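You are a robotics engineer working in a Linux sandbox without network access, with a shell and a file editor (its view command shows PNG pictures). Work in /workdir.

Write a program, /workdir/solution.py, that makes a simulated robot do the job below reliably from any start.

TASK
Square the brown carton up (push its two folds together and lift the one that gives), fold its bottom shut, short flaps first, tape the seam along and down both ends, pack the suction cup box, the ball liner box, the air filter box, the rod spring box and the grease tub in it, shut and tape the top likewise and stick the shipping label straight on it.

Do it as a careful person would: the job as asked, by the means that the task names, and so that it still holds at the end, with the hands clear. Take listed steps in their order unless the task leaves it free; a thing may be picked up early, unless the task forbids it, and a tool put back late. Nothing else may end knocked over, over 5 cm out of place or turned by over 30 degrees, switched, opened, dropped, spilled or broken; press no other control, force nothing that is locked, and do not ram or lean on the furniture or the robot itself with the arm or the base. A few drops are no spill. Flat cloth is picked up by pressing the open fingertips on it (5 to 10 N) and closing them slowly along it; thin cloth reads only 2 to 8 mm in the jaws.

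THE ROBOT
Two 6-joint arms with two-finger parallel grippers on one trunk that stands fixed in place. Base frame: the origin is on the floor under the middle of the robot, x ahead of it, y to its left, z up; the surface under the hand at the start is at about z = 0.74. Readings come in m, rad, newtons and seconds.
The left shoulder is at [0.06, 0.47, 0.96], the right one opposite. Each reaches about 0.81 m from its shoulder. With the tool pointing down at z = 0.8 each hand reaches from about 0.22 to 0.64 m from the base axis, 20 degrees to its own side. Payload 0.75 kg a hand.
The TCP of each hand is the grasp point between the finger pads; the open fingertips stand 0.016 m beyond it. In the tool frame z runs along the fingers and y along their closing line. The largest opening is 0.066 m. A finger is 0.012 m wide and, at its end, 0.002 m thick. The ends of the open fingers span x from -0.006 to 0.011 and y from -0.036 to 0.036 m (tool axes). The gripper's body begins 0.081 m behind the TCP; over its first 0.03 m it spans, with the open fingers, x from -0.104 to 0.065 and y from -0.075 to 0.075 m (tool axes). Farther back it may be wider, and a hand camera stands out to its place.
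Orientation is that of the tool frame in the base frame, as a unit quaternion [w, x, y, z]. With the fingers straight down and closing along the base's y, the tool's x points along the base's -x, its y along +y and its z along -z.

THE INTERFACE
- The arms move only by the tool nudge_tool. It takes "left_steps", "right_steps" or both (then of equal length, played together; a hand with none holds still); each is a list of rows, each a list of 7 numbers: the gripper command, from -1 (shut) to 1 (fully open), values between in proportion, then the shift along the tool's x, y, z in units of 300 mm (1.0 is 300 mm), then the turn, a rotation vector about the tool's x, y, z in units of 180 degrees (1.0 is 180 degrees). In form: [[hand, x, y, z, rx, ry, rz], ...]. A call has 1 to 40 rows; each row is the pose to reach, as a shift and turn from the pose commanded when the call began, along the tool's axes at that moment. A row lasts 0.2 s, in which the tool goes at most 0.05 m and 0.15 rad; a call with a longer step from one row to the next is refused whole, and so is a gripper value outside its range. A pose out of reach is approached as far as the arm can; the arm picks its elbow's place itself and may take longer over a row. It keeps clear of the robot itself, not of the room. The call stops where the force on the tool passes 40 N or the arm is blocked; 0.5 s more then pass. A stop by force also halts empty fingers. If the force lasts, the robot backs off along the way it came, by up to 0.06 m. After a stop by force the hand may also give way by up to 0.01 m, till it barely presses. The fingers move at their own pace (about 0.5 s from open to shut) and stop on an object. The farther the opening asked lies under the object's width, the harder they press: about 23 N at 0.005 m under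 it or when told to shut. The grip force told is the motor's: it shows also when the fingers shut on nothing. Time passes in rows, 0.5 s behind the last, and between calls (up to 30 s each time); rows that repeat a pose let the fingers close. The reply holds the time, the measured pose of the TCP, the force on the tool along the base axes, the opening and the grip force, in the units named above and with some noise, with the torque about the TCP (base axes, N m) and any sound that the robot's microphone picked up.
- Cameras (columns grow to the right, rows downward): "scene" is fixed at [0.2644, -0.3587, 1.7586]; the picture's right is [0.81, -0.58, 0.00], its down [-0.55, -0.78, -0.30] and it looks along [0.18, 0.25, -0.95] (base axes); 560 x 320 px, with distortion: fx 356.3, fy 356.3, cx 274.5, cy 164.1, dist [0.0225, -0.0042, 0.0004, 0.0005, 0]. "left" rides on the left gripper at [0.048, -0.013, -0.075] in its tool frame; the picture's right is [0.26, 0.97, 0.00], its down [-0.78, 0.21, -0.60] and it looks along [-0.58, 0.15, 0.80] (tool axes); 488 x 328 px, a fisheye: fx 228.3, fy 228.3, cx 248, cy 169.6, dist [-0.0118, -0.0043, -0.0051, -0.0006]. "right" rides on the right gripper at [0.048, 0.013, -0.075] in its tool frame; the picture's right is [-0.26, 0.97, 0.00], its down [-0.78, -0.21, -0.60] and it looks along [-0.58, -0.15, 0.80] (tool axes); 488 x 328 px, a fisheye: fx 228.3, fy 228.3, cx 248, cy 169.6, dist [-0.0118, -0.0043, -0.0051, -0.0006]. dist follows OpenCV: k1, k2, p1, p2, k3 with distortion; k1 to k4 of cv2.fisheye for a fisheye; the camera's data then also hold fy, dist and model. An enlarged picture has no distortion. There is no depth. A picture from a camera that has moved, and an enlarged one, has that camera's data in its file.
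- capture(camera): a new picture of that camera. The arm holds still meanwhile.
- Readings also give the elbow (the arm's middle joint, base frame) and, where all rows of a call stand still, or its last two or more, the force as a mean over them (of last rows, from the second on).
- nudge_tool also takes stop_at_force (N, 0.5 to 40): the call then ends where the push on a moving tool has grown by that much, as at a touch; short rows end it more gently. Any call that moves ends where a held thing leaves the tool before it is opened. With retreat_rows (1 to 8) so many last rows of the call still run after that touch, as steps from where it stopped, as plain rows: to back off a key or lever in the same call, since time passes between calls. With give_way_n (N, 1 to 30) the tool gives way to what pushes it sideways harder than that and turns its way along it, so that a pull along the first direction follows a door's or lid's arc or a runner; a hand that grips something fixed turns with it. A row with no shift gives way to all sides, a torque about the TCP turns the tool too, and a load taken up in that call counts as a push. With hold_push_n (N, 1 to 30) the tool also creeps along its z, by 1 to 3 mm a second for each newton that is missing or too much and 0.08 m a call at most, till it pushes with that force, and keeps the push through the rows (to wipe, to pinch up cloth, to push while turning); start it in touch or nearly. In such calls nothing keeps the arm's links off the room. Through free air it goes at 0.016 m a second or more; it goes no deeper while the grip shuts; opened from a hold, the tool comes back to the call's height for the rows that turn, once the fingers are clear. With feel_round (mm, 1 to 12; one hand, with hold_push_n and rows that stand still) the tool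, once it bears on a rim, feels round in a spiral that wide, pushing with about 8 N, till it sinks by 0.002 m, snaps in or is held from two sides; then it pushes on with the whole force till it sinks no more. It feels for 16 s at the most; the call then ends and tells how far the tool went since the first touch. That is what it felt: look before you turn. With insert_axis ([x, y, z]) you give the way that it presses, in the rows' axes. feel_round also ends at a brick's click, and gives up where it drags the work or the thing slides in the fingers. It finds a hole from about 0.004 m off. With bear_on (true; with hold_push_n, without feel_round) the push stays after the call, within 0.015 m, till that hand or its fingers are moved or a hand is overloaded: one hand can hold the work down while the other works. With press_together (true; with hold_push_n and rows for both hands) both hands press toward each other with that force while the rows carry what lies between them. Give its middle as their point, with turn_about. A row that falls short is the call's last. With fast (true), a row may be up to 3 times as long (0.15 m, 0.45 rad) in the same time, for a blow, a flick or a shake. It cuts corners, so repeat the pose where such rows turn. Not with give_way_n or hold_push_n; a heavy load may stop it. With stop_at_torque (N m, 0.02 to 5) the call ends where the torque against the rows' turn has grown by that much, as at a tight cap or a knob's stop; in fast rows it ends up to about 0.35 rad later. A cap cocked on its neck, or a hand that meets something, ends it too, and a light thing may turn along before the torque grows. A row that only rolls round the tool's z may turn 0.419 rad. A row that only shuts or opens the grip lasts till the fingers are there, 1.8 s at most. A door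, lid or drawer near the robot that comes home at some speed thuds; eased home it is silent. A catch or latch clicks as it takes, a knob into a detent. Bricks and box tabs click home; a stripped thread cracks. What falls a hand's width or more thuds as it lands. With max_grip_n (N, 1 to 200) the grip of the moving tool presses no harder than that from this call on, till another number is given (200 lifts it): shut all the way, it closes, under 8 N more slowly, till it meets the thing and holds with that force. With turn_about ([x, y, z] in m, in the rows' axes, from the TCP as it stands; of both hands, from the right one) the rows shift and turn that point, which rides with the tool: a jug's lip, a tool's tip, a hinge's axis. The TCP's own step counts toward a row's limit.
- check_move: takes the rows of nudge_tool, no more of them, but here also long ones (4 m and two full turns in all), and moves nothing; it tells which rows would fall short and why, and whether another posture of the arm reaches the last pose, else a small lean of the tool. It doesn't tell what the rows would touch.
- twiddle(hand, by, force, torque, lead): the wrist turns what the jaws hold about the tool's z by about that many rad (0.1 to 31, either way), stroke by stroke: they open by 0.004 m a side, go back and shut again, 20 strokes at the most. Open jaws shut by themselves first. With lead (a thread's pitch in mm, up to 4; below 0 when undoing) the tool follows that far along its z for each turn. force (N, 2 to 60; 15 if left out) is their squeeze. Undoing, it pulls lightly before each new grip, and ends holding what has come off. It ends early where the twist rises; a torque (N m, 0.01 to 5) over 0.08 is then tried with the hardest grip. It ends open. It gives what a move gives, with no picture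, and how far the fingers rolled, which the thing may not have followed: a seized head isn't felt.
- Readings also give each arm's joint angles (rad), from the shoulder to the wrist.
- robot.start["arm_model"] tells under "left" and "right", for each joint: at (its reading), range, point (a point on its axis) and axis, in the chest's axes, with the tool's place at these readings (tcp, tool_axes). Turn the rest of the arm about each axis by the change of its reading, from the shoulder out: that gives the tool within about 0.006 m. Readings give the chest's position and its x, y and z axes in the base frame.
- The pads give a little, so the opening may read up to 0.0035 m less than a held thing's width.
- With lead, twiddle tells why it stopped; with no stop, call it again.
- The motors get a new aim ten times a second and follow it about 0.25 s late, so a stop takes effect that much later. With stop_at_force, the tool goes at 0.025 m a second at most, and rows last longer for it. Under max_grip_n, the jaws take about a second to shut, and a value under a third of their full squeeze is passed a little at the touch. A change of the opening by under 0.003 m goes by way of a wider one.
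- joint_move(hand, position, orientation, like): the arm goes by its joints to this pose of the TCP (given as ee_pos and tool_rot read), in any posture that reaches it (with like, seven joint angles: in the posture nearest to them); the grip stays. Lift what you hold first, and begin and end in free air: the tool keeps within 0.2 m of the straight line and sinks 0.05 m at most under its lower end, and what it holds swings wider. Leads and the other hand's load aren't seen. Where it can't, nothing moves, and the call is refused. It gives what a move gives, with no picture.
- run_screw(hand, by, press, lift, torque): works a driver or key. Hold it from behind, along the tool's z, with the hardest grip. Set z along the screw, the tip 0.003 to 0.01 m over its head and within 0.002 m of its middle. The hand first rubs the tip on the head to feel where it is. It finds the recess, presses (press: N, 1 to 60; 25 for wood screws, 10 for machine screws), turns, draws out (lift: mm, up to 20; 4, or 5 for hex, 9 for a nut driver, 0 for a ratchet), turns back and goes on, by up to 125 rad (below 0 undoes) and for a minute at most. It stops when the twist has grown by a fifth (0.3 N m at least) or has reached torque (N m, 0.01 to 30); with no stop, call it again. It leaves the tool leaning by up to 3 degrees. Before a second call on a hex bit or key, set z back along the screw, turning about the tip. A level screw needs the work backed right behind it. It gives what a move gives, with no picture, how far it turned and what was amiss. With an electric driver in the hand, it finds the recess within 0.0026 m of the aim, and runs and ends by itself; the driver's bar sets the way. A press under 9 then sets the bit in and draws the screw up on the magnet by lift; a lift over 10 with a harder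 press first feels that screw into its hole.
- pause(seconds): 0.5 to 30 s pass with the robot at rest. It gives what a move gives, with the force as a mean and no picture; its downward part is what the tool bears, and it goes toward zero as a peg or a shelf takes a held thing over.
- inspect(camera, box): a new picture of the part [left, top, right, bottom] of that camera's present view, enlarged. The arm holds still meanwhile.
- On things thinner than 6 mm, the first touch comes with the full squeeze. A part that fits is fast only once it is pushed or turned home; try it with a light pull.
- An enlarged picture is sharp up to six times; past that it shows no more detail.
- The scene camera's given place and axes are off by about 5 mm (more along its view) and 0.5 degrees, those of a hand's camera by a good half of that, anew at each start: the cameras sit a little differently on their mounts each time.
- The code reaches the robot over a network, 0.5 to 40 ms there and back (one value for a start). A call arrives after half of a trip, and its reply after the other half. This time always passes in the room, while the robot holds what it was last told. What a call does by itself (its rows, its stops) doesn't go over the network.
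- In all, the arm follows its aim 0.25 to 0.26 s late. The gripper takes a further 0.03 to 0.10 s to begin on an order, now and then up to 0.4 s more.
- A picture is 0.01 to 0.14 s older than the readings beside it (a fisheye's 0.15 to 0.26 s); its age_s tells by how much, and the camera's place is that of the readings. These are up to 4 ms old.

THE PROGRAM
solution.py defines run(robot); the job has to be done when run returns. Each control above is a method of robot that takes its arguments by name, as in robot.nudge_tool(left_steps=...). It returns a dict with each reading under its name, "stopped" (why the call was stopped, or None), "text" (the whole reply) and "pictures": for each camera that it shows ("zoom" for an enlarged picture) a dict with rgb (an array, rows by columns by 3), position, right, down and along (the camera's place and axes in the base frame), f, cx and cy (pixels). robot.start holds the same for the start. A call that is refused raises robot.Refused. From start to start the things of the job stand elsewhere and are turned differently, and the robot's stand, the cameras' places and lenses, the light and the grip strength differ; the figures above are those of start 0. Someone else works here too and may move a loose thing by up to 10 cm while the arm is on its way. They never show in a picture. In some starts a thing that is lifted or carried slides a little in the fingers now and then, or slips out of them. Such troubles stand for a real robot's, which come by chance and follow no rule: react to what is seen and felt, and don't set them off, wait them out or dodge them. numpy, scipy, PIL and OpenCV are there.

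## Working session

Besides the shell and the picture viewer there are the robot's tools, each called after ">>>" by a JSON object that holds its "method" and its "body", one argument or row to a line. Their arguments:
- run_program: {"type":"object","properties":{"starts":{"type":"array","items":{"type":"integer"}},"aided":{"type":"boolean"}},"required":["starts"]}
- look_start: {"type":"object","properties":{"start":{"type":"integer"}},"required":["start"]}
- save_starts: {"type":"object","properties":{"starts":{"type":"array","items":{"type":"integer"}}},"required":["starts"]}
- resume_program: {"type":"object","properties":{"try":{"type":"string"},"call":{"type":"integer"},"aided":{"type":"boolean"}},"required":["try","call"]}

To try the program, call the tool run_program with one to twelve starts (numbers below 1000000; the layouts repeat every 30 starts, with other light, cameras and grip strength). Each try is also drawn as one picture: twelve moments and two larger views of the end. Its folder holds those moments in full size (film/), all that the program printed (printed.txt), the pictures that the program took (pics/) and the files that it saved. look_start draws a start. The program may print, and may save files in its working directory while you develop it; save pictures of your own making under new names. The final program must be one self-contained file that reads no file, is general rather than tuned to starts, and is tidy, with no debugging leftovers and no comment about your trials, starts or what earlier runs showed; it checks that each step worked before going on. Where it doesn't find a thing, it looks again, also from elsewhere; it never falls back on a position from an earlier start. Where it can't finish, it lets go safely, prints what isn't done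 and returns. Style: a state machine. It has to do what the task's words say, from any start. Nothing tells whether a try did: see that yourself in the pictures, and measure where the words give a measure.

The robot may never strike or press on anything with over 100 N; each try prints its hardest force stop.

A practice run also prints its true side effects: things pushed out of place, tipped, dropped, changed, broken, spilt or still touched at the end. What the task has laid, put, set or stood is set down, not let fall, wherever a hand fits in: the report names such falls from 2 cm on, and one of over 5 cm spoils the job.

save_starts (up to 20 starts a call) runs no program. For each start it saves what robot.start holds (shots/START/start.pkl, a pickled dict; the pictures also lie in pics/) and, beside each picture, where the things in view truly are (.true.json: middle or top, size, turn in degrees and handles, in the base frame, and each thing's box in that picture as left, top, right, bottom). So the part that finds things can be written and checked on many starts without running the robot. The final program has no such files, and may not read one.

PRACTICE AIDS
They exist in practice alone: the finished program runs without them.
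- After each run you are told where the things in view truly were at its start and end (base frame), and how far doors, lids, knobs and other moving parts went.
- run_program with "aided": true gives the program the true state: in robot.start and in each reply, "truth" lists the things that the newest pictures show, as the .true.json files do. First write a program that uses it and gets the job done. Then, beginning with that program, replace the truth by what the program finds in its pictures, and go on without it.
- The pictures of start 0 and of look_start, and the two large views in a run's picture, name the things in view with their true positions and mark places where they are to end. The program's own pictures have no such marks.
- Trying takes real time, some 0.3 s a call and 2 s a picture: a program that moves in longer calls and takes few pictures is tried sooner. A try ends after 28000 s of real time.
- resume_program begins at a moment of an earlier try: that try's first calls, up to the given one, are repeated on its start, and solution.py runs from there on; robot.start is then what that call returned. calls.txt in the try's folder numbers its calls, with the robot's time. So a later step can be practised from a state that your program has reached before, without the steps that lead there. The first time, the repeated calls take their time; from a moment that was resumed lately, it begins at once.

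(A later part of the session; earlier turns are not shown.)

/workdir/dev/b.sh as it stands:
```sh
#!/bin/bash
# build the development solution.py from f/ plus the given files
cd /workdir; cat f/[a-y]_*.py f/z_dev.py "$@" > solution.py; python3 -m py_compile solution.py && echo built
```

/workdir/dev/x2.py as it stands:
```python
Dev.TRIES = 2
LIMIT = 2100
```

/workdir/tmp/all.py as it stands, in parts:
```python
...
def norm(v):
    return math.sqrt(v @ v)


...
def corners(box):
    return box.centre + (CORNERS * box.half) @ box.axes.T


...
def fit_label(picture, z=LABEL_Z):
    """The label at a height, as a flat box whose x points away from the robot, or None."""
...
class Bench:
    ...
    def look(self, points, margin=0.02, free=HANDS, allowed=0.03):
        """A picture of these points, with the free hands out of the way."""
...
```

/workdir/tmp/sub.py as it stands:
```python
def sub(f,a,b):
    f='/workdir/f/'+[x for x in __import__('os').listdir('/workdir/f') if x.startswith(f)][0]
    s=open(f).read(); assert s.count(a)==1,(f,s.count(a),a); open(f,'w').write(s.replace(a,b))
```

View /workdir/tmp/a.png

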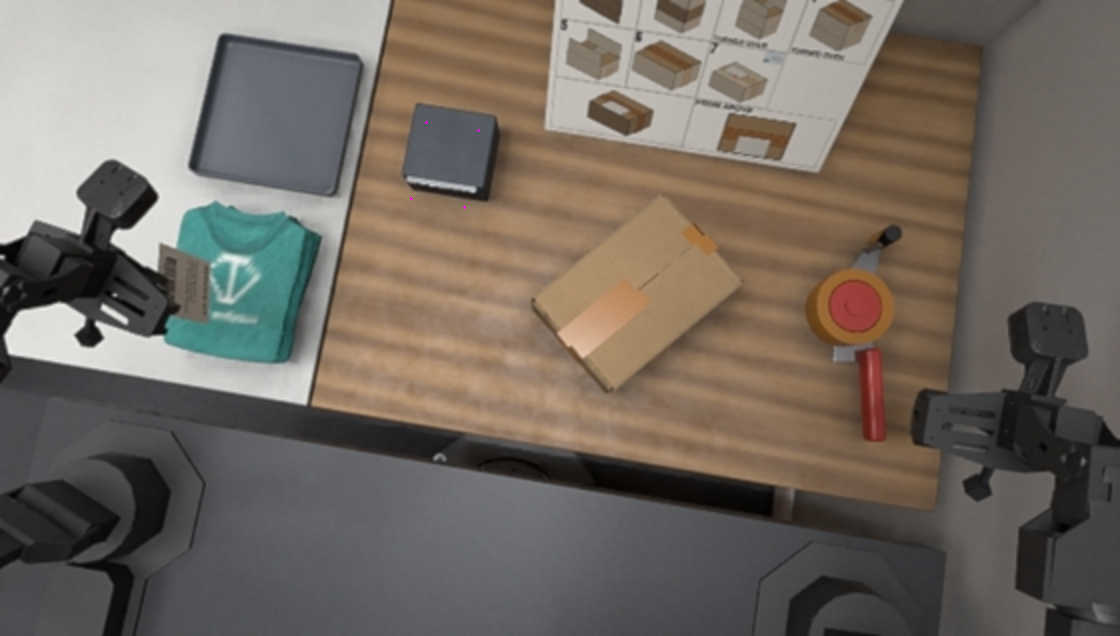

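```bash
cd /workdir; python3 - <<'E'
import sys; sys.path.insert(0,'tmp')
from sub import sub
sub('g_',"""        if fit_label(self.look(corners(self.label), 0.03, free=['right'])):
            raise""","""        left_over = fit_label(self.look(corners(self.label), 0.03, free=['right']))
        if left_over and norm(left_over.centre - self.label.centre) < 0.025:
            raise""")
E
printf 'Dev.TRIES = 3\nLIMIT = 2150\n' > dev/x2.py; dev/b.sh dev/x2.py; rm -rf f_071; cp -r f f_071
```

```text
built
```

>>> {"method": "run_program", "body": {
  "starts": [3,5,8,12,2,4,6,11,14,16,19,23],
  "aided": true
}}

```text
start 3: the program ran to its end; ended at 1176 s after 683 calls; force stops 0; side effects: none; picture: runs/071_start3/film.png
truly, at the start (base frame, m): brown carton middle [0.375, -0.109, 0.742], turned -79.0 degrees; suction cup box middle [0.321, 0.086, 0.76], turned -106.0 degrees; brown carton inside top [0.332, -0.117, 0.823], turned -79.0 degrees; ball liner box middle [0.423, 0.174, 0.755], turned -121.0 degrees; air filter box middle [0.583, -0.013, 0.76], turned -66.0 degrees; rod spring box middle [0.436, 0.08, 0.754], turned -14.0 degrees; grease tub middle [0.582, -0.104, 0.759], turned 103.0 degrees; shipping label middle [0.659, 0.156, 0.815], turned -72.0 degrees; brown carton left bottom flap middle [0.283, -0.09, 0.748], turned to 0.0 degrees (shut 90.0, open 0.0); brown carton front bottom flap middle [0.286, -0.126, 0.742], turned to 0.0 degrees (shut 90.0, open 0.0); brown carton left wall middle [0.369, -0.074, 0.748], turned to 2.0 degrees (shut 90.0, open 0.0); brown carton back bottom flap middle [0.315, -0.283, 0.751], turned to 0.0 degrees (shut 90.0, open 0.0); brown carton back wall middle [0.405, -0.266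, 0.751], turned to 178.0 degrees (shut 90.0, open 0.0); brown carton left top flap middle [0.455, -0.058, 0.748], turned to 0.0 degrees (shut 90.0, open 0.0); brown carton front top flap middle [0.465, -0.092, 0.742], turned to 0.0 degrees (shut 90.0, open 0.0); brown carton back top flap middle [0.494, -0.249, 0.751], turned to 0.0 degrees (shut 90.0, open 0.0)
truly, at the end (base frame, m): brown carton middle [0.483, -0.068, 0.792], turned -32.0 degrees; rod spring box middle [0.367, -0.129, 0.761], turned -123.0 degrees; shipping label middle [0.473, -0.11, 0.845], turned -122.0 degrees; folded teal t-shirt middle [0.436, 0.41, 0.791], turned -90.0 degrees; folded teal t-shirt middle [0.437, 0.405, 0.771], turned -89.0 degrees; folded teal t-shirt middle [0.435, 0.412, 0.75], turned -91.0 degrees; red tape gun middle [0.523, -0.439, 0.769], turned 14.0 degrees; brown carton back top flap middle [0.423, -0.176, 0.843], turned to 89.4 degrees (shut 90.0, open 0.0); brown carton back wall middle [0.402, -0.211, 0.792], turned to 92.1 degrees (shut 90.0, open 0.0); brown carton right top flap middle [0.507, -0.18, 0.839], turned to 90.0 degrees (shut 90.0, open 0.0); brown carton left top flap middle [0.378, -0.098, 0.839], turned to 90.0 degrees (shut 90.0, open 0.0); brown carton right wall middle [0.542, -0.201, 0.792], turned to 87.9 degrees (shut 90.0, open 0.0); brown carton front top flap middle [0.462, -0.103, 0.843], turned to 90.3 degrees (shut 90.0, open 0.0)
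truly, parts that move: brown carton left bottom flap turns from 90 (shut) to 0 (open) degrees: 0 at the start, 0 to 126.1 on the way, 89.7 at the end; brown carton front bottom flap turns from 90 (shut) to 0 (open) degrees: 0 at the start, -1.4 to 90.3 on the way, 90 at the end; brown carton left wall turns from 90 (shut) to 0 (open) degrees: 2 at the start, 2 to 135 on the way, 87.9 at the end; brown carton back bottom flap turns from 90 (shut) to 0 (open) degrees: 0 at the start, -1.5 to 90.3 on the way, 90 at the end; brown carton back wall turns from 90 (shut) to 0 (open) degrees: 178 at the start, 45 to 178 on the way, 92.1 at the end; brown carton left top flap turns from 90 (shut) to 0 (open) degrees: 0 at the start, 0 to 125.2 on the way, 90 at the end; brown carton front top flap turns from 90 (shut) to 0 (open) degrees: 0 at the start, -113.5 to 90.3 on the way, 90.3 at the end; brown carton back top flap turns from 90 (shut) to 0 (open) degrees: 0 at the start, -134.9 to 90.3 on the way, 89.4 at the end

start 5: the program ran to its end; ended at 510 s after 304 calls; force stops 0; side effects: none; picture: runs/071_start5/film.png
truly, at the start (base frame, m): brown carton middle [0.371, -0.15, 0.742], turned -86.0 degrees; suction cup box middle [0.354, 0.047, 0.76], turned -158.0 degrees; brown carton inside top [0.326, -0.154, 0.823], turned -86.0 degrees; ball liner box middle [0.289, 0.16, 0.755], turned 68.0 degrees; air filter box middle [0.505, 0.054, 0.76], turned -159.0 degrees; rod spring box middle [0.494, 0.175, 0.754], turned -60.0 degrees; grease tub middle [0.562, -0.071, 0.759], turned -166.0 degrees; shipping label middle [0.635, 0.11, 0.815], turned -86.0 degrees; brown carton left bottom flap middle [0.281, -0.122, 0.748],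 turned to 0.0 degrees (shut 90.0, open 0.0); brown carton left wall middle [0.368, -0.115, 0.748], turned to 2.0 degrees (shut 90.0, open 0.0); brown carton front bottom flap middle [0.28, -0.157, 0.742], turned to 0.0 degrees (shut 90.0, open 0.0); brown carton back bottom flap middle [0.292, -0.317, 0.751], turned to 0.0 degrees (shut 90.0, open 0.0); brown carton left top flap middle [0.455, -0.108, 0.748], turned to 0.0 degrees (shut 90.0, open 0.0); brown carton back wall middle [0.383, -0.309, 0.751], turned to 178.0 degrees (shut 90.0, open 0.0); brown carton front top flap middle [0.462, -0.143, 0.742], turned to 0.0 degrees (shut 90.0, open 0.0); folded teal t-shirt middle [0.386, 0.36, 0.791], turned -90.0 degrees
truly, at the end (base frame, m): brown carton middle [0.274, 0.043, 0.871], turned -89.0 degrees; suction cup box middle [0.371, 0.19, 0.76], turned -180.0 degrees; brown carton inside top [0.356, 0.044, 0.916], turned -89.0 degrees; ball liner box middle [0.291, 0.183, 0.755], turned 90.0 degrees; air filter box middle [0.505, 0.054, 0.76], turned -159.0 degrees; rod spring box middle [0.494, 0.175, 0.754], turned -60.0 degrees; grease tub middle [0.627, -0.244, 0.759], turned 166.0 degrees; shipping label middle [0.635, 0.11, 0.815], turned -86.0 degrees; folded teal t-shirt middle [0.386, 0.36, 0.791], turned -90.0 degrees; brown carton left wall middle [0.355, 0.158, 0.871], turned to 87.6 degrees (shut 90.0, open 0.0); brown carton left bottom flap middle [0.354, 0.117, 0.921], turned to 85.6 degrees (shut 90.0, open 0.0); folded teal t-shirt middle [0.387, 0.355, 0.771], turned -89.0 degrees; brown carton left top flap middle [0.355, 0.157, 0.784], turned to 0.3 degrees (shut 90.0, open 0.0); brown carton front bottom flap middle [0.246, 0.043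, 0.951], turned to -43.8 degrees (shut 90.0, open 0.0); brown carton back bottom flap middle [0.406, 0.038, 0.947], turned to 52.3 degrees (shut 90.0, open 0.0); red tape gun middle [0.511, -0.486, 0.769], turned 6.0 degrees
truly, parts that move: brown carton left bottom flap turns from 90 (shut) to 0 (open) degrees: 0 at the start, -0.2 to 126 on the way, 85.6 at the end; brown carton left wall turns from 90 (shut) to 0 (open) degrees: 2 at the start, 2 to 135.1 on the way, 87.6 at the end; brown carton front bottom flap turns from 90 (shut) to 0 (open) degrees: 0 at the start, -86 to 90.3 on the way, -43.8 at the end; brown carton back bottom flap turns from 90 (shut) to 0 (open) degrees: 0 at the start, -1.2 to 90.3 on the way, 52.3 at the end; brown carton left top flap turns from 90 (shut) to 0 (open) degrees: 0 at the start, -0.2 to 0.3 on the way, 0.3 at the end; brown carton back wall turns from 90 (shut) to 0 (open) degrees: 178 at the start, 45 to 178 on the way, 92.4 at the end; brown carton front top flap turns from 90 (shut) to 0 (open) degrees: 0 at the start, 0 to 3.1 on the way, 0.7 at the end; brown carton back top flap turns from 90 (shut) to 0 (open) degrees: 0 at the start, -5.2 to 5 on the way, 3.8 at the end

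start 8: the program ran to its end; ended at 711 s after 355 calls; force stops 0; side effects: none; picture: runs/071_start8/film.png
truly, at the start (base frame, m): brown carton middle [0.402, -0.097, 0.742], turned -67.0 degrees; suction cup box middle [0.324, 0.144, 0.76], turned -89.0 degrees; brown carton inside top [0.36, -0.114, 0.823], turned -67.0 degrees; ball liner box middle [0.359, 0.225, 0.755], turned -86.0 degrees; air filter box middle [0.477, 0.103, 0.76], turned -88.0 degrees; rod spring box middle [0.501, 0.246, 0.754], turned 110.0 degrees; grease tub middle [0.566, 0.128, 0.759], turned -72.0 degrees; shipping label middle [0.653, 0.133, 0.815], turned -86.0 degrees; brown carton left bottom flap middle [0.307, -0.098, 0.748], turned to 0.0 degrees (shut 90.0, open 0.0); brown carton front bottom flap middle [0.317, -0.132, 0.742], turned to 0.0 degrees (shut 90.0, open 0.0); brown carton left wall middle [0.388, -0.064, 0.748], turned to 2.0 degrees (shut 90.0, open 0.0); folded teal t-shirt middle [0.436, 0.41, 0.791], turned -90.0 degrees; folded teal t-shirt middle [0.437, 0.405, 0.771], turned -89.0 degrees; brown carton back bottom flap middle [0.379, -0.28, 0.751], turned to 0.0 degrees (shut 90.0, open 0.0); folded teal t-shirt middle [0.435, 0.412, 0.75], turned -91.0 degrees; brown carton left top flap middle [0.468, -0.03, 0.748], turned to 0.0 degrees (shut 90.0, open 0.0)
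truly, at the end (base frame, m): brown carton middle [0.291, -0.187, 0.871], turned -17.0 degrees; suction cup box middle [0.324, 0.144, 0.76], turned -89.0 degrees; brown carton inside top [0.315, -0.109, 0.916], turned -17.0 degrees; ball liner box middle [0.359, 0.225, 0.755], turned -86.0 degrees; air filter box middle [0.477, 0.103, 0.76], turned -88.0 degrees; rod spring box middle [0.501, 0.246, 0.754], turned 110.0 degrees; grease tub middle [0.566, 0.128, 0.759], turned -72.0 degrees; shipping label middle [0.653, 0.133, 0.815], turned -86.0 degrees; folded teal t-shirt middle [0.436, 0.41, 0.791], turned -90.0 degrees; folded teal t-shirt middle [0.437, 0.405, 0.771], turned -89.0 degrees; folded teal t-shirt middle [0.435, 0.412, 0.75], turned -91.0 degrees; brown carton front bottom flap middle [0.303, -0.148, 0.922], turned to 90.1 degrees (shut 90.0, open 0.0); brown carton right bottom flap middle [0.39, -0.131, 0.918], turned to 89.9 degrees (shut 90.0, open 0.0); brown carton right wall middle [0.429, -0.144, 0.871], turned to 88.4 degrees (shut 90.0, open 0.0); brown carton front top flap middle [0.291, -0.187, 0.78], turned to 0.4 degrees (shut 90.0, open 0.0); brown carton left bottom flap middle [0.244, -0.088, 0.918], turned to 89.9 degrees (shut 90.0, open 0.0)
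truly, parts that move: brown carton left bottom flap turns from 90 (shut) to 0 (open) degrees: 0 at the start, -0.1 to 127.2 on the way, 89.9 at the end; brown carton front bottom flap turns from 90 (shut) to 0 (open) degrees: 0 at the start, -3.4 to 90.3 on the way, 90.1 at the end; brown carton left wall turns from 90 (shut) to 0 (open) degrees: 2 at the start, 2 to 135 on the way, 88.4 at the end; brown carton back bottom flap turns from 90 (shut) to 0 (open) degrees: 0 at the start, -1.5 to 90.3 on the way, 90.1 at the end; brown carton left top flap turns from 90 (shut) to 0 (open) degrees: 0 at the start, -0.1 to 0 on the way, -0 at the end; brown carton front top flap turns from 90 (shut) to 0 (open) degrees: 0 at the start, -0.6 to 1.9 on the way, 0.4 at the end; brown carton back wall turns from 90 (shut) to 0 (open) degrees: 178 at the start, 45 to 178 on the way, 91.6 at the end; brown carton back top flap turns from 90 (shut) to 0 (open) degrees: 0 at the start, -2.9 to 3.1 on the way, 1.5 at the end

start 12: the program ran to its end; ended at 1054 s after 624 calls; force stops 0; side effects: none; picture: runs/071_start12/film.png
truly, at the start (base frame, m): brown carton middle [0.395, -0.179, 0.742], turned -92.0 degrees; suction cup box middle [0.344, 0.15, 0.76], turned -64.0 degrees; brown carton inside top [0.35, -0.178, 0.823], turned -92.0 degrees; ball liner box middle [0.508, -0.009, 0.755], turned -29.0 degrees; air filter box middle [0.423, 0.031, 0.76], turned -112.0 degrees; rod spring box middle [0.306, -0.004, 0.754], turned -53.0 degrees; grease tub middle [0.483, 0.141, 0.759], turned -99.0 degrees; shipping label middle [0.626, 0.12, 0.815], turned -64.0 degrees; brown carton back top flap middle [0.481, -0.342, 0.751], turned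 to 0.0 degrees (shut 90.0, open 0.0); brown carton back wall middle [0.39, -0.339, 0.751], turned to 178.0 degrees (shut 90.0, open 0.0); brown carton front top flap middle [0.486, -0.182, 0.742], turned to 0.0 degrees (shut 90.0, open 0.0); brown carton left top flap middle [0.483, -0.147, 0.748], turned to 0.0 degrees (shut 90.0, open 0.0); brown carton left wall middle [0.396, -0.144, 0.748], turned to 2.0 degrees (shut 90.0, open 0.0); brown carton back bottom flap middle [0.298, -0.336, 0.751], turned to 0.0 degrees (shut 90.0, open 0.0); brown carton front bottom flap middle [0.303, -0.176, 0.742], turned to 0.0 degrees (shut 90.0, open 0.0); brown carton left bottom flap middle [0.308, -0.141, 0.748], turned to 0.0 degrees (shut 90.0, open 0.0)
truly, at the end (base frame, m): brown carton middle [0.48, -0.073, 0.792], turned -35.0 degrees; grease tub middle [0.463, -0.126, 0.762], turned 45.0 degrees; shipping label middle [0.469, -0.116, 0.845], turned -122.0 degrees; folded teal t-shirt middle [0.386, 0.36, 0.791], turned -90.0 degrees; folded teal t-shirt middle [0.387, 0.355, 0.771], turned -89.0 degrees; folded teal t-shirt middle [0.385, 0.362, 0.75], turned -91.0 degrees; red tape gun middle [0.496, -0.516, 0.769], turned 0.0 degrees; brown carton back top flap middle [0.415, -0.178, 0.843], turned to 89.9 degrees (shut 90.0, open 0.0); brown carton back wall middle [0.392, -0.211, 0.792], turned to 92.3 degrees (shut 90.0, open 0.0); brown carton right top flap middle [0.498, -0.187, 0.839], turned to 90.0 degrees (shut 90.0, open 0.0); brown carton right wall middle [0.532, -0.209, 0.792], turned to 87.7 degrees (shut 90.0, open 0.0); grey cloth tray middle [0.645, 0.37, 0.752], turned -90.0 degrees; brown carton left top flap middle [0.374, -0.097, 0.839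], turned to 90.0 degrees (shut 90.0, open 0.0); brown carton front top flap middle [0.457, -0.107, 0.843], turned to 90.3 degrees (shut 90.0, open 0.0)
truly, parts that move: brown carton back top flap turns from 90 (shut) to 0 (open) degrees: 0 at the start, -129.8 to 90.3 on the way, 89.9 at the end; brown carton back wall turns from 90 (shut) to 0 (open) degrees: 178 at the start, 45 to 178 on the way, 92.3 at the end; brown carton front top flap turns from 90 (shut) to 0 (open) degrees: 0 at the start, -114.7 to 90.3 on the way, 90.3 at the end; brown carton left top flap turns from 90 (shut) to 0 (open) degrees: 0 at the start, 0 to 126 on the way, 90 at the end; brown carton left wall turns from 90 (shut) to 0 (open) degrees: 2 at the start, 2 to 135 on the way, 87.7 at the end; brown carton back bottom flap turns from 90 (shut) to 0 (open) degrees: 0 at the start, -0.3 to 90.3 on the way, 90 at the end; brown carton front bottom flap turns from 90 (shut) to 0 (open) degrees: 0 at the start, -1.4 to 90.3 on the way, 90 at the end; brown carton left bottom flap turns from 90 (shut) to 0 (open) degrees: 0 at the start, 0 to 126.3 on the way, 89.7 at the end

start 2: the program ran to its end; ended at 478 s after 285 calls; force stops 0; side effects: none; picture: runs/071_start2/film.png
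truly, at the start (base frame, m): suction cup box middle [0.408, 0.062, 0.76], turned -113.0 degrees; brown carton inside top [0.43, -0.107, 0.823], turned -87.0 degrees; ball liner box middle [0.414, 0.227, 0.755], turned -175.0 degrees; air filter box middle [0.531, 0.077, 0.76], turned -78.0 degrees; rod spring box middle [0.555, 0.253, 0.754], turned 98.0 degrees; grease tub middle [0.532, 0.178, 0.759], turned 101.0 degrees; shipping label middle [0.69, 0.14, 0.815], turned -90.0 degrees; brown carton left bottom flap middle [0.386, -0.074, 0.748], turned to 0.0 degrees (shut 90.0, open 0.0); brown carton front bottom flap middle [0.384, -0.109, 0.742], turned to 0.0 degrees (shut 90.0, open 0.0); brown carton back bottom flap middle [0.392, -0.269, 0.751], turned to 0.0 degrees (shut 90.0, open 0.0); brown carton left wall middle [0.473, -0.069, 0.748], turned to 2.0 degrees (shut 90.0, open 0.0); brown carton back wall middle [0.483, -0.264, 0.751], turned to 178.0 degrees (shut 90.0, open 0.0); brown carton left top flap middle [0.56, -0.065, 0.748], turned to 0.0 degrees (shut 90.0, open 0.0); brown carton front top flap middle [0.566, -0.1, 0.742], turned to 0.0 degrees (shut 90.0, open 0.0); folded teal t-shirt middle [0.486, 0.41, 0.791], turned -90.0 degrees; folded teal t-shirt middle [0.487, 0.405, 0.771], turned -89.0 degrees
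truly, at the end (base frame, m): brown carton middle [0.491, -0.112, 0.792], turned -55.0 degrees; suction cup box middle [0.368, 0.131, 0.76], turned 180.0 degrees; brown carton inside top [0.424, -0.158, 0.748], turned -55.0 degrees; ball liner box middle [0.414, 0.227, 0.755], turned -175.0 degrees; air filter box middle [0.531, 0.077, 0.76], turned -78.0 degrees; rod spring box middle [0.555, 0.253, 0.754], turned 98.0 degrees; grease tub middle [0.532, 0.178, 0.759], turned 101.0 degrees; shipping label middle [0.69, 0.14, 0.815], turned -90.0 degrees; folded teal t-shirt middle [0.486, 0.41, 0.791], turned -90.0 degrees; brown carton back top flap middle [0.359, -0.209, 0.884], turned to 0.1 degrees (shut 90.0, open 0.0); folded teal t-shirt middle [0.487, 0.405, 0.771], turned -89.0 degrees; brown carton right top flap middle [0.492, -0.256, 0.88], turned to 0.0 degrees (shut 90.0, open 0.0); folded teal t-shirt middle [0.485, 0.412, 0.75], turned -91.0 degrees; brown carton back wall middle [0.359, -0.209, 0.792], turned to 92.0 degrees (shut 90.0, open 0.0); brown carton right wall middle [0.492, -0.256, 0.792], turned to 88.0 degrees (shut 90.0, open 0.0); red tape gun middle [0.545, -0.489, 0.769], turned 13.0 degrees
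truly, parts that move: brown carton left bottom flap turns from 90 (shut) to 0 (open) degrees: 0 at the start, 0 to 126.4 on the way, 89.8 at the end; brown carton front bottom flap turns from 90 (shut) to 0 (open) degrees: 0 at the start, -0.7 to 90.3 on the way, 90 at the end; brown carton back bottom flap turns from 90 (shut) to 0 (open) degrees: 0 at the start, 0 to 90.3 on the way, 90.1 at the end; brown carton left wall turns from 90 (shut) to 0 (open) degrees: 2 at the start, 2 to 135 on the way, 88 at the end; brown carton back wall turns from 90 (shut) to 0 (open) degrees: 178 at the start, 45 to 178 on the way, 92 at the end; brown carton left top flap turns from 90 (shut) to 0 (open) degrees: 0 at the start, 0 to 0 on the way, -0 at the end; brown carton front top flap turns from 90 (shut) to 0 (open) degrees: 0 at the start, 0 to 3.3 on the way, 1.3 at the end; brown carton back top flap turns from 90 (shut) to 0 (open) degrees: 0 at the start, -0.3 to 2.3 on the way, 0.1 at the end

start 4: the program ran to its end; ended at 1306 s after 745 calls; force stops 1, the hardest at 40 N; side effects: none; picture: runs/071_start4/film.png
truly, at the start (base frame, m): brown carton middle [0.336, -0.176, 0.742], turned -73.0 degrees; suction cup box middle [0.325, 0.041, 0.76], turned 144.0 degrees; brown carton inside top [0.293, -0.189, 0.823], turned -73.0 degrees; ball liner box middle [0.482, 0.117, 0.755], turned 24.0 degrees; air filter box middle [0.399, 0.142, 0.76], turned -30.0 degrees; rod spring box middle [0.435, 0.017, 0.754], turned 35.0 degrees; grease tub middle [0.625, -0.077, 0.759], turned 128.0 degrees; shipping label middle [0.61, 0.141, 0.815], turned -98.0 degrees; brown carton left wall middle [0.326, -0.143, 0.748], turned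 to 2.0 degrees (shut 90.0, open 0.0); brown carton left top flap middle [0.41, -0.118, 0.748], turned to 0.0 degrees (shut 90.0, open 0.0); brown carton front top flap middle [0.424, -0.15, 0.742], turned to 0.0 degrees (shut 90.0, open 0.0); brown carton back wall middle [0.382, -0.329, 0.751], turned to 178.0 degrees (shut 90.0, open 0.0); brown carton left bottom flap middle [0.242, -0.168, 0.748], turned to 0.0 degrees (shut 90.0, open 0.0); brown carton front bottom flap middle [0.249, -0.203, 0.742], turned to 0.0 degrees (shut 90.0, open 0.0); brown carton back top flap middle [0.47, -0.303, 0.751], turned to 0.0 degrees (shut 90.0, open 0.0); brown carton back bottom flap middle [0.295, -0.356, 0.751], turned to 0.0 degrees (shut 90.0, open 0.0)
truly, at the end (base frame, m): brown carton middle [0.496, -0.067, 0.792], turned -24.0 degrees; rod spring box middle [0.39, -0.141, 0.761], turned 64.0 degrees; shipping label middle [0.507, -0.118, 0.846], turned -114.0 degrees; folded teal t-shirt middle [0.386, 0.36, 0.791], turned -90.0 degrees; folded teal t-shirt middle [0.387, 0.355, 0.771], turned -89.0 degrees; folded teal t-shirt middle [0.385, 0.362, 0.75], turned -91.0 degrees; red tape gun middle [0.461, -0.512, 0.769], turned 21.0 degrees; brown carton back top flap middle [0.451, -0.181, 0.843], turned to 90.0 degrees (shut 90.0, open 0.0); brown carton back wall middle [0.434, -0.218, 0.792], turned to 92.2 degrees (shut 90.0, open 0.0); brown carton right top flap middle [0.534, -0.175, 0.839], turned to 89.9 degrees (shut 90.0, open 0.0); brown carton left top flap middle [0.397, -0.11, 0.839], turned to 89.9 degrees (shut 90.0, open 0.0); grey cloth tray middle [0.645, 0.37, 0.752], turned -90.0 degrees
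truly, parts that move: brown carton left wall turns from 90 (shut) to 0 (open) degrees: 2 at the start, 2 to 135 on the way, 87.8 at the end; brown carton left top flap turns from 90 (shut) to 0 (open) degrees: 0 at the start, 0 to 126.6 on the way, 89.9 at the end; brown carton front top flap turns from 90 (shut) to 0 (open) degrees: 0 at the start, -113.6 to 90.3 on the way, 90.2 at the end; brown carton back wall turns from 90 (shut) to 0 (open) degrees: 178 at the start, 45 to 178 on the way, 92.2 at the end; brown carton left bottom flap turns from 90 (shut) to 0 (open) degrees: 0 at the start, 0 to 126.7 on the way, 89.7 at the end; brown carton front bottom flap turns from 90 (shut) to 0 (open) degrees: 0 at the start, -1.4 to 90.3 on the way, 90 at the end; brown carton back top flap turns from 90 (shut) to 0 (open) degrees: 0 at the start, -131.8 to 90.3 on the way, 90 at the end; brown carton back bottom flap turns from 90 (shut) to 0 (open) degrees: 0 at the start, -0.2 to 90.3 on the way, 90 at the end

start 6: the program ran to its end; ended at 556 s after 317 calls; force stops 0; side effects: none; picture: runs/071_start6/film.png
truly, at the start (base frame, m): suction cup box middle [0.546, 0.22, 0.76], turned 160.0 degrees; brown carton inside top [0.415, -0.095, 0.823], turned -90.0 degrees; ball liner box middle [0.303, 0.182, 0.755], turned -16.0 degrees; air filter box middle [0.418, 0.071, 0.76], turned -157.0 degrees; rod spring box middle [0.516, 0.072, 0.754], turned 59.0 degrees; grease tub middle [0.426, 0.177, 0.759], turned 98.0 degrees; shipping label middle [0.64, 0.14, 0.815], turned -90.0 degrees; folded teal t-shirt middle [0.436, 0.41, 0.791], turned -90.0 degrees; brown carton left bottom flap middle [0.373, -0.06, 0.748],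 turned to 0.0 degrees (shut 90.0, open 0.0); brown carton front bottom flap middle [0.369, -0.095, 0.742], turned to 0.0 degrees (shut 90.0, open 0.0); folded teal t-shirt middle [0.437, 0.405, 0.771], turned -89.0 degrees; folded teal t-shirt middle [0.435, 0.412, 0.75], turned -91.0 degrees; brown carton left wall middle [0.46, -0.06, 0.748], turned to 2.0 degrees (shut 90.0, open 0.0); brown carton back bottom flap middle [0.369, -0.255, 0.751], turned to 0.0 degrees (shut 90.0, open 0.0); label feeder middle [0.666, 0.14, 0.777], turned -90.0 degrees; brown carton back wall middle [0.46, -0.255, 0.751], turned to 178.0 degrees (shut 90.0, open 0.0)
truly, at the end (base frame, m): suction cup box middle [0.546, 0.22, 0.76], turned 160.0 degrees; brown carton inside top [0.409, -0.156, 0.823], turned -57.0 degrees; ball liner box middle [0.303, 0.182, 0.755], turned -16.0 degrees; air filter box middle [0.662, -0.41, 0.76], turned 154.0 degrees; rod spring box middle [0.516, 0.072, 0.754], turned 59.0 degrees; grease tub middle [0.426, 0.177, 0.759], turned 98.0 degrees; shipping label middle [0.64, 0.14, 0.815], turned -90.0 degrees; folded teal t-shirt middle [0.436, 0.41, 0.791], turned -90.0 degrees; folded teal t-shirt middle [0.437, 0.405, 0.771], turned -89.0 degrees; folded teal t-shirt middle [0.435, 0.412, 0.75], turned -91.0 degrees; red tape gun middle [0.502, -0.483, 0.769], turned 13.0 degrees; brown carton right bottom flap middle [0.451, -0.223, 0.825], turned to 89.9 degrees (shut 90.0, open 0.0); brown carton back bottom flap middle [0.407, -0.163, 0.865], turned to 90.1 degrees (shut 90.0, open 0.0); brown carton back wall middle [0.45, -0.136, 0.905], turned to 92.1 degrees (shut 90.0, open 0.0); brown carton right wall middle [0.512, -0.231, 0.824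], turned to 87.9 degrees (shut 90.0, open 0.0); brown carton front bottom flap middle [0.404, -0.159, 0.782], turned to 90.2 degrees (shut 90.0, open 0.0)
truly, parts that move: brown carton left bottom flap turns from 90 (shut) to 0 (open) degrees: 0 at the start, 0 to 126.5 on the way, 89.9 at the end; brown carton front bottom flap turns from 90 (shut) to 0 (open) degrees: 0 at the start, -1.4 to 90.3 on the way, 90.2 at the end; brown carton left wall turns from 90 (shut) to 0 (open) degrees: 2 at the start, 2 to 135 on the way, 87.9 at the end; brown carton back bottom flap turns from 90 (shut) to 0 (open) degrees: 0 at the start, -0.4 to 90.3 on the way, 90.1 at the end; brown carton back wall turns from 90 (shut) to 0 (open) degrees: 178 at the start, 45 to 178 on the way, 92.1 at the end; brown carton left top flap turns from 90 (shut) to 0 (open) degrees: 0 at the start, 0 to 0 on the way, -0 at the end; brown carton front top flap turns from 90 (shut) to 0 (open) degrees: 0 at the start, 0 to 3.1 on the way, 1.4 at the end; brown carton back top flap turns from 90 (shut) to 0 (open) degrees: 0 at the start, 0 to 3.7 on the way, 0.3 at the end

start 11: the program ran to its end; ended at 652 s after 344 calls; force stops 0; side effects: none; picture: runs/071_start11/film.png
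truly, at the start (base frame, m): brown carton middle [0.462, -0.096, 0.742], turned -83.0 degrees; suction cup box middle [0.518, 0.223, 0.76], turned 119.0 degrees; brown carton inside top [0.417, -0.101, 0.823], turned -83.0 degrees; ball liner box middle [0.344, 0.128, 0.755], turned -90.0 degrees; air filter box middle [0.436, 0.097, 0.76], turned 114.0 degrees; rod spring box middle [0.415, 0.212, 0.754], turned 137.0 degrees; grease tub middle [0.545, 0.112, 0.759], turned -22.0 degrees; shipping label middle [0.67, 0.118, 0.815], turned -70.0 degrees; folded teal t-shirt middle [0.436, 0.41, 0.791], turned -90.0 degrees; brown carton left bottom flap middle [0.371, -0.071, 0.748], turned to 0.0 degrees (shut 90.0, open 0.0); folded teal t-shirt middle [0.437, 0.405, 0.771], turned -89.0 degrees; brown carton front bottom flap middle [0.371, -0.107, 0.742], turned to 0.0 degrees (shut 90.0, open 0.0); folded teal t-shirt middle [0.435, 0.412, 0.75], turned -91.0 degrees; brown carton left wall middle [0.458, -0.061, 0.748], turned to 2.0 degrees (shut 90.0, open 0.0); brown carton back bottom flap middle [0.39, -0.265, 0.751], turned to 0.0 degrees (shut 90.0, open 0.0); brown carton back wall middle [0.481, -0.254, 0.751], turned to 178.0 degrees (shut 90.0, open 0.0)
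truly, at the end (base frame, m): brown carton middle [0.242, -0.119, 0.867], turned -84.0 degrees; suction cup box middle [0.518, 0.223, 0.76], turned 119.0 degrees; brown carton inside top [0.322, -0.111, 0.914], turned -84.0 degrees; ball liner box middle [0.344, 0.128, 0.755], turned -90.0 degrees; air filter box middle [0.436, 0.097, 0.76], turned 114.0 degrees; rod spring box middle [0.415, 0.212, 0.754], turned 137.0 degrees; grease tub middle [0.545, 0.112, 0.759], turned -22.0 degrees; shipping label middle [0.67, 0.118, 0.815], turned -70.0 degrees; folded teal t-shirt middle [0.436, 0.41, 0.791], turned -90.0 degrees; folded teal t-shirt middle [0.437, 0.405, 0.771], turned -89.0 degrees; brown carton right wall middle [0.336, -0.228, 0.87], turned to 88.8 degrees (shut 90.0, open 0.0); brown carton right bottom flap middle [0.331, -0.188, 0.917], turned to 88.2 degrees (shut 90.0, open 0.0); folded teal t-shirt middle [0.435, 0.412, 0.75], turned -91.0 degrees; brown carton front bottom flap middle [0.272, -0.116, 0.943], turned to 52.6 degrees (shut 90.0, open 0.0); brown carton right top flap middle [0.338, -0.228, 0.782], turned to 0.1 degrees (shut 90.0, open 0.0); brown carton back bottom flap middle [0.37, -0.109, 0.946], turned to 53.1 degrees (shut 90.0, open 0.0)
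truly, parts that move: brown carton left bottom flap turns from 90 (shut) to 0 (open) degrees: 0 at the start, 0 to 126.5 on the way, 88.2 at the end; brown carton front bottom flap turns from 90 (shut) to 0 (open) degrees: 0 at the start, -1.4 to 90.3 on the way, 52.6 at the end; brown carton left wall turns from 90 (shut) to 0 (open) degrees: 2 at the start, 2 to 135 on the way, 88.8 at the end; brown carton back bottom flap turns from 90 (shut) to 0 (open) degrees: 0 at the start, -1.5 to 90.3 on the way, 53.1 at the end; brown carton back wall turns from 90 (shut) to 0 (open) degrees: 178 at the start, 45 to 178 on the way, 91.2 at the end; brown carton left top flap turns from 90 (shut) to 0 (open) degrees: 0 at the start, -1.4 to 0.6 on the way, -1.3 at the end; brown carton front top flap turns from 90 (shut) to 0 (open) degrees: 0 at the start, -8 to 2.3 on the way, -7.8 at the end; brown carton back top flap turns from 90 (shut) to 0 (open) degrees: 0 at the start, -3.7 to 14.6 on the way, 7.4 at the end

start 14: the program ran to its end; ended at 1366 s after 795 calls; force stops 0; side effects: none; picture: runs/071_start14/film.png
truly, at the start (base frame, m): brown carton middle [0.398, -0.19, 0.742], turned -69.0 degrees; suction cup box middle [0.285, 0.01, 0.76], turned -95.0 degrees; brown carton inside top [0.356, -0.205, 0.823], turned -69.0 degrees; ball liner box middle [0.383, 0.183, 0.755], turned -73.0 degrees; air filter box middle [0.46, 0.046, 0.76], turned 97.0 degrees; rod spring box middle [0.498, 0.159, 0.754], turned 0.0 degrees; grease tub middle [0.379, 0.025, 0.759], turned -18.0 degrees; shipping label middle [0.597, 0.07, 0.815], turned -87.0 degrees; brown carton left bottom flap middle [0.304, -0.188, 0.748], turned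 to 0.0 degrees (shut 90.0, open 0.0); brown carton left wall middle [0.385, -0.157, 0.748], turned to 2.0 degrees (shut 90.0, open 0.0); brown carton front bottom flap middle [0.313, -0.222, 0.742], turned to 0.0 degrees (shut 90.0, open 0.0); brown carton left top flap middle [0.467, -0.126, 0.748], turned to 0.0 degrees (shut 90.0, open 0.0); brown carton back bottom flap middle [0.369, -0.371, 0.751], turned to 0.0 degrees (shut 90.0, open 0.0); brown carton back wall middle [0.455, -0.339, 0.751], turned to 178.0 degrees (shut 90.0, open 0.0); brown carton front top flap middle [0.483, -0.157, 0.742], turned to 0.0 degrees (shut 90.0, open 0.0); brown carton back top flap middle [0.54, -0.307, 0.751], turned to 0.0 degrees (shut 90.0, open 0.0)
truly, at the end (base frame, m): brown carton middle [0.414, -0.011, 0.792], turned -45.0 degrees; brown carton inside top [0.356, -0.069, 0.748], turned -45.0 degrees; grease tub middle [0.387, -0.06, 0.762], turned 114.0 degrees; shipping label middle [0.396, -0.047, 0.845], turned -132.0 degrees; folded teal t-shirt middle [0.386, 0.36, 0.791], turned -90.0 degrees; folded teal t-shirt middle [0.387, 0.355, 0.771], turned -89.0 degrees; folded teal t-shirt middle [0.385, 0.362, 0.75], turned -91.0 degrees; red tape gun middle [0.479, -0.522, 0.769], turned 21.0 degrees; brown carton right top flap middle [0.411, -0.126, 0.839], turned to 90.0 degrees (shut 90.0, open 0.0); brown carton back top flap middle [0.331, -0.102, 0.843], turned to 89.8 degrees (shut 90.0, open 0.0); brown carton left top flap middle [0.305, -0.016, 0.839], turned to 90.0 degrees (shut 90.0, open 0.0); grey cloth tray middle [0.645, 0.37, 0.752], turned -90.0 degrees; brown carton right wall middle [0.441, -0.153, 0.792], turned to 88.1 degrees (shut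 90.0, open 0.0); brown carton left wall middle [0.275, 0.011, 0.792], turned to 88.1 degrees (shut 90.0, open 0.0); brown carton back wall middle [0.302, -0.131, 0.792], turned to 91.9 degrees (shut 90.0, open 0.0)
truly, parts that move: brown carton left bottom flap turns from 90 (shut) to 0 (open) degrees: 0 at the start, 0 to 126.5 on the way, 89.7 at the end; brown carton left wall turns from 90 (shut) to 0 (open) degrees: 2 at the start, 2 to 135 on the way, 88.1 at the end; brown carton front bottom flap turns from 90 (shut) to 0 (open) degrees: 0 at the start, -1.1 to 90.3 on the way, 90 at the end; brown carton left top flap turns from 90 (shut) to 0 (open) degrees: 0 at the start, 0 to 126.5 on the way, 90 at the end; brown carton back bottom flap turns from 90 (shut) to 0 (open) degrees: 0 at the start, 0 to 90.3 on the way, 90 at the end; brown carton back wall turns from 90 (shut) to 0 (open) degrees: 178 at the start, 45 to 178 on the way, 91.9 at the end; brown carton front top flap turns from 90 (shut) to 0 (open) degrees: 0 at the start, -115.3 to 90.3 on the way, 90.3 at the end; brown carton back top flap turns from 90 (shut) to 0 (open) degrees: 0 at the start, -133.3 to 90.3 on the way, 89.8 at the end

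start 16: the program ran to its end; ended at 11 s after 17 calls; force stops 0; side effects: none; picture: runs/071_start16/film.png
truly, at the start (base frame, m): suction cup box middle [0.341, 0.056, 0.76], turned -8.0 degrees; brown carton inside top [0.451, -0.116, 0.823], turned -124.0 degrees; ball liner box middle [0.523, 0.191, 0.755], turned -67.0 degrees; air filter box middle [0.422, 0.101, 0.76], turned 81.0 degrees; rod spring box middle [0.405, 0.203, 0.754], turned -95.0 degrees; grease tub middle [0.308, -0.03, 0.759], turned 161.0 degrees; shipping label middle [0.641, 0.153, 0.815], turned -92.0 degrees; brown carton back bottom flap middle [0.322, -0.222, 0.751], turned to 0.0 degrees (shut 90.0, open 0.0); brown carton front bottom flap middle [0.412, -0.089, 0.742], turned to 0.0 degrees (shut 90.0, open 0.0); brown carton left bottom flap middle [0.435, -0.063, 0.748], turned to 0.0 degrees (shut 90.0, open 0.0); brown carton back wall middle [0.398, -0.273, 0.751], turned to 178.0 degrees (shut 90.0, open 0.0); brown carton left wall middle [0.507, -0.111, 0.748], turned to 2.0 degrees (shut 90.0, open 0.0); brown carton back top flap middle [0.474, -0.324, 0.751], turned to 0.0 degrees (shut 90.0, open 0.0); folded teal t-shirt middle [0.436, 0.41, 0.791], turned -90.0 degrees; brown carton front top flap middle [0.563, -0.192, 0.742], turned to 0.0 degrees (shut 90.0, open 0.0); brown carton left top flap middle [0.58, -0.16, 0.748], turned to 0.0 degrees (shut 90.0, open 0.0)
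truly, at the end (base frame, m): suction cup box middle [0.341, 0.056, 0.76], turned -8.0 degrees; brown carton inside top [0.451, -0.116, 0.823], turned -124.0 degrees; ball liner box middle [0.523, 0.191, 0.755], turned -67.0 degrees; air filter box middle [0.422, 0.101, 0.76], turned 81.0 degrees; rod spring box middle [0.405, 0.203, 0.754], turned -95.0 degrees; grease tub middle [0.308, -0.03, 0.759], turned 161.0 degrees; shipping label middle [0.641, 0.153, 0.815], turned -92.0 degrees; folded teal t-shirt middle [0.436, 0.41, 0.791], turned -90.0 degrees; folded teal t-shirt middle [0.437, 0.405, 0.771], turned -89.0 degrees; folded teal t-shirt middle [0.435, 0.412, 0.75], turned -91.0 degrees; red tape gun middle [0.491, -0.462, 0.769], turned 0.0 degrees; brown carton right wall middle [0.378, -0.302, 0.745], turned to 2.0 degrees (shut 90.0, open 0.0); brown carton back top flap middle [0.474, -0.324, 0.751], turned to 0.0 degrees (shut 90.0, open 0.0); brown carton back wall middle [0.398, -0.273, 0.751], turned to 178.0 degrees (shut 90.0, open 0.0); brown carton right bottom flap middle [0.306, -0.253, 0.745], turned to -0.0 degrees (shut 90.0, open 0.0); brown carton back bottom flap middle [0.322, -0.222, 0.751], turned to 0.0 degrees (shut 90.0, open 0.0)
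truly, parts that move: brown carton back bottom flap turns from 90 (shut) to 0 (open) degrees: 0 at the start, 0 to 0 on the way, 0 at the end; brown carton front bottom flap turns from 90 (shut) to 0 (open) degrees: 0 at the start, 0 to 0 on the way, 0 at the end; brown carton left bottom flap turns from 90 (shut) to 0 (open) degrees: 0 at the start, 0 to 0 on the way, 0 at the end; brown carton back wall turns from 90 (shut) to 0 (open) degrees: 178 at the start, 178 to 178 on the way, 178 at the end; brown carton left wall turns from 90 (shut) to 0 (open) degrees: 2 at the start, 2 to 2 on the way, 2 at the end; brown carton back top flap turns from 90 (shut) to 0 (open) degrees: 0 at the start, 0 to 0 on the way, 0 at the end; brown carton front top flap turns from 90 (shut) to 0 (open) degrees: 0 at the start, 0 to 0 on the way, 0 at the end; brown carton left top flap turns from 90 (shut) to 0 (open) degrees: 0 at the start, 0 to 0 on the way, 0 at the end

start 19: the program ran to its end; ended at 617 s after 346 calls; force stops 2, the hardest at 42 N; side effects: none; picture: runs/071_start19/film.png
truly, at the start (base frame, m): suction cup box middle [0.318, 0.249, 0.76], turned -1.0 degrees; brown carton inside top [0.365, -0.095, 0.823], turned -90.0 degrees; ball liner box middle [0.5, 0.234, 0.755], turned -23.0 degrees; air filter box middle [0.351, 0.154, 0.76], turned 169.0 degrees; rod spring box middle [0.48, 0.072, 0.754], turned -13.0 degrees; grease tub middle [0.478, 0.145, 0.759], turned -90.0 degrees; shipping label middle [0.59, 0.14, 0.815], turned -90.0 degrees; brown carton left wall middle [0.41, -0.06, 0.748], turned to 2.0 degrees (shut 90.0, open 0.0); brown carton front bottom flap middle [0.319, -0.095, 0.742], turned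 to 0.0 degrees (shut 90.0, open 0.0); brown carton back wall middle [0.41, -0.255, 0.751], turned to 178.0 degrees (shut 90.0, open 0.0); brown carton left bottom flap middle [0.323, -0.06, 0.748], turned to 0.0 degrees (shut 90.0, open 0.0); brown carton back bottom flap middle [0.319, -0.255, 0.751], turned to 0.0 degrees (shut 90.0, open 0.0); brown carton front top flap middle [0.501, -0.095, 0.742], turned to 0.0 degrees (shut 90.0, open 0.0); brown carton left top flap middle [0.497, -0.06, 0.748], turned to 0.0 degrees (shut 90.0, open 0.0); brown carton back top flap middle [0.501, -0.255, 0.751], turned to 0.0 degrees (shut 90.0, open 0.0); folded teal t-shirt middle [0.386, 0.41, 0.791], turned -90.0 degrees
truly, at the end (base frame, m): suction cup box middle [0.318, 0.249, 0.76], turned -1.0 degrees; brown carton inside top [0.367, -0.185, 0.823], turned -53.0 degrees; ball liner box middle [0.5, 0.234, 0.755], turned -23.0 degrees; air filter box middle [0.425, 0.199, 0.76], turned 165.0 degrees; rod spring box middle [0.48, 0.072, 0.754], turned -13.0 degrees; grease tub middle [0.478, 0.145, 0.759], turned -90.0 degrees; shipping label middle [0.59, 0.14, 0.815], turned -90.0 degrees; folded teal t-shirt middle [0.386, 0.41, 0.791], turned -90.0 degrees; folded teal t-shirt middle [0.387, 0.405, 0.771], turned -89.0 degrees; folded teal t-shirt middle [0.385, 0.412, 0.75], turned -91.0 degrees; brown carton right bottom flap middle [0.413, -0.25, 0.825], turned to 89.8 degrees (shut 90.0, open 0.0); brown carton back bottom flap middle [0.366, -0.194, 0.865], turned to 90.1 degrees (shut 90.0, open 0.0); red tape gun middle [0.451, -0.482, 0.769], turned 12.0 degrees; brown carton back wall middle [0.406, -0.163, 0.905], turned to 92.4 degrees (shut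 90.0, open 0.0); brown carton right wall middle [0.475, -0.254, 0.824], turned to 87.6 degrees (shut 90.0, open 0.0); brown carton front bottom flap middle [0.362, -0.189, 0.782], turned to 90.1 degrees (shut 90.0, open 0.0)
truly, parts that move: brown carton left wall turns from 90 (shut) to 0 (open) degrees: 2 at the start, 2 to 135 on the way, 87.6 at the end; brown carton front bottom flap turns from 90 (shut) to 0 (open) degrees: 0 at the start, -0.9 to 90.3 on the way, 90.1 at the end; brown carton back wall turns from 90 (shut) to 0 (open) degrees: 178 at the start, 45 to 178 on the way, 92.4 at the end; brown carton left bottom flap turns from 90 (shut) to 0 (open) degrees: 0 at the start, 0 to 126.5 on the way, 89.8 at the end; brown carton back bottom flap turns from 90 (shut) to 0 (open) degrees: 0 at the start, 0 to 90.3 on the way, 90.1 at the end; brown carton front top flap turns from 90 (shut) to 0 (open) degrees: 0 at the start, 0 to 3.1 on the way, 1.2 at the end; brown carton left top flap turns from 90 (shut) to 0 (open) degrees: 0 at the start, -0.4 to 0 on the way, -0.2 at the end; brown carton back top flap turns from 90 (shut) to 0 (open) degrees: 0 at the start, 0 to 7.3 on the way, 7.3 at the end

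start 23: the program ran to its end; ended at 582 s after 324 calls; force stops 1, the hardest at 44 N; side effects: none; picture: runs/071_start23/film.png
truly, at the start (base frame, m): brown carton middle [0.407, -0.186, 0.742], turned -62.0 degrees; suction cup box middle [0.508, 0.06, 0.76], turned -179.0 degrees; brown carton inside top [0.367, -0.207, 0.823], turned -62.0 degrees; ball liner box middle [0.386, 0.187, 0.755], turned 102.0 degrees; air filter box middle [0.488, 0.158, 0.76], turned -67.0 degrees; rod spring box middle [0.415, 0.045, 0.754], turned 23.0 degrees; grease tub middle [0.295, 0.087, 0.759], turned -67.0 degrees; shipping label middle [0.622, 0.056, 0.815], turned -66.0 degrees; folded teal t-shirt middle [0.386, 0.36, 0.791], turned -90.0 degrees; brown carton left bottom flap middle [0.313, -0.196, 0.748], turned to 0.0 degrees (shut 90.0, open 0.0); folded teal t-shirt middle [0.387, 0.355, 0.771], turned -89.0 degrees; brown carton left wall middle [0.39, -0.155, 0.748], turned to 2.0 degrees (shut 90.0, open 0.0); brown carton front bottom flap middle [0.326, -0.229, 0.742], turned to 0.0 degrees (shut 90.0, open 0.0); folded teal t-shirt middle [0.385, 0.362, 0.75], turned -91.0 degrees; brown carton left top flap middle [0.467, -0.114, 0.748], turned to 0.0 degrees (shut 90.0, open 0.0); brown carton front top flap middle [0.487, -0.143, 0.742], turned to 0.0 degrees (shut 90.0, open 0.0)
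truly, at the end (base frame, m): suction cup box middle [0.508, 0.06, 0.76], turned -179.0 degrees; brown carton inside top [0.382, -0.249, 0.823], turned -50.0 degrees; ball liner box middle [0.386, 0.187, 0.755], turned 102.0 degrees; air filter box middle [0.488, 0.158, 0.76], turned -67.0 degrees; rod spring box middle [0.295, 0.175, 0.754], turned -90.0 degrees; grease tub middle [0.295, 0.087, 0.759], turned -67.0 degrees; shipping label middle [0.622, 0.056, 0.815], turned -66.0 degrees; folded teal t-shirt middle [0.386, 0.36, 0.791], turned -90.0 degrees; folded teal t-shirt middle [0.387, 0.355, 0.771], turned -89.0 degrees; brown carton back bottom flap middle [0.381, -0.256, 0.865], turned to 90.0 degrees (shut 90.0, open 0.0); folded teal t-shirt middle [0.385, 0.362, 0.75], turned -91.0 degrees; brown carton back wall middle [0.42, -0.224, 0.905], turned to 91.8 degrees (shut 90.0, open 0.0); brown carton right bottom flap middle [0.431, -0.311, 0.825], turned to 89.7 degrees (shut 90.0, open 0.0); brown carton right wall middle [0.493, -0.312, 0.824], turned to 88.2 degrees (shut 90.0, open 0.0); brown carton front bottom flap middle [0.378, -0.253, 0.782], turned to 89.8 degrees (shut 90.0, open 0.0); brown carton left bottom flap middle [0.334, -0.193, 0.822], turned to 89.7 degrees (shut 90.0, open 0.0)
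truly, parts that move: brown carton left bottom flap turns from 90 (shut) to 0 (open) degrees: 0 at the start, 0 to 126.6 on the way, 89.7 at the end; brown carton left wall turns from 90 (shut) to 0 (open) degrees: 2 at the start, 2 to 135 on the way, 88.2 at the end; brown carton front bottom flap turns from 90 (shut) to 0 (open) degrees: 0 at the start, -1.5 to 90.3 on the way, 89.8 at the end; brown carton left top flap turns from 90 (shut) to 0 (open) degrees: 0 at the start, -1.3 to 0 on the way, -1.3 at the end; brown carton front top flap turns from 90 (shut) to 0 (open) degrees: 0 at the start, 0 to 3.7 on the way, 1.2 at the end; brown carton back bottom flap turns from 90 (shut) to 0 (open) degrees: 0 at the start, -1.5 to 90.3 on the way, 90 at the end; brown carton back wall turns from 90 (shut) to 0 (open) degrees: 178 at the start, 45 to 178 on the way, 91.8 at the end; brown carton back top flap turns from 90 (shut) to 0 (open) degrees: 0 at the start, 0 to 8.2 on the way, 8.2 at the end
```

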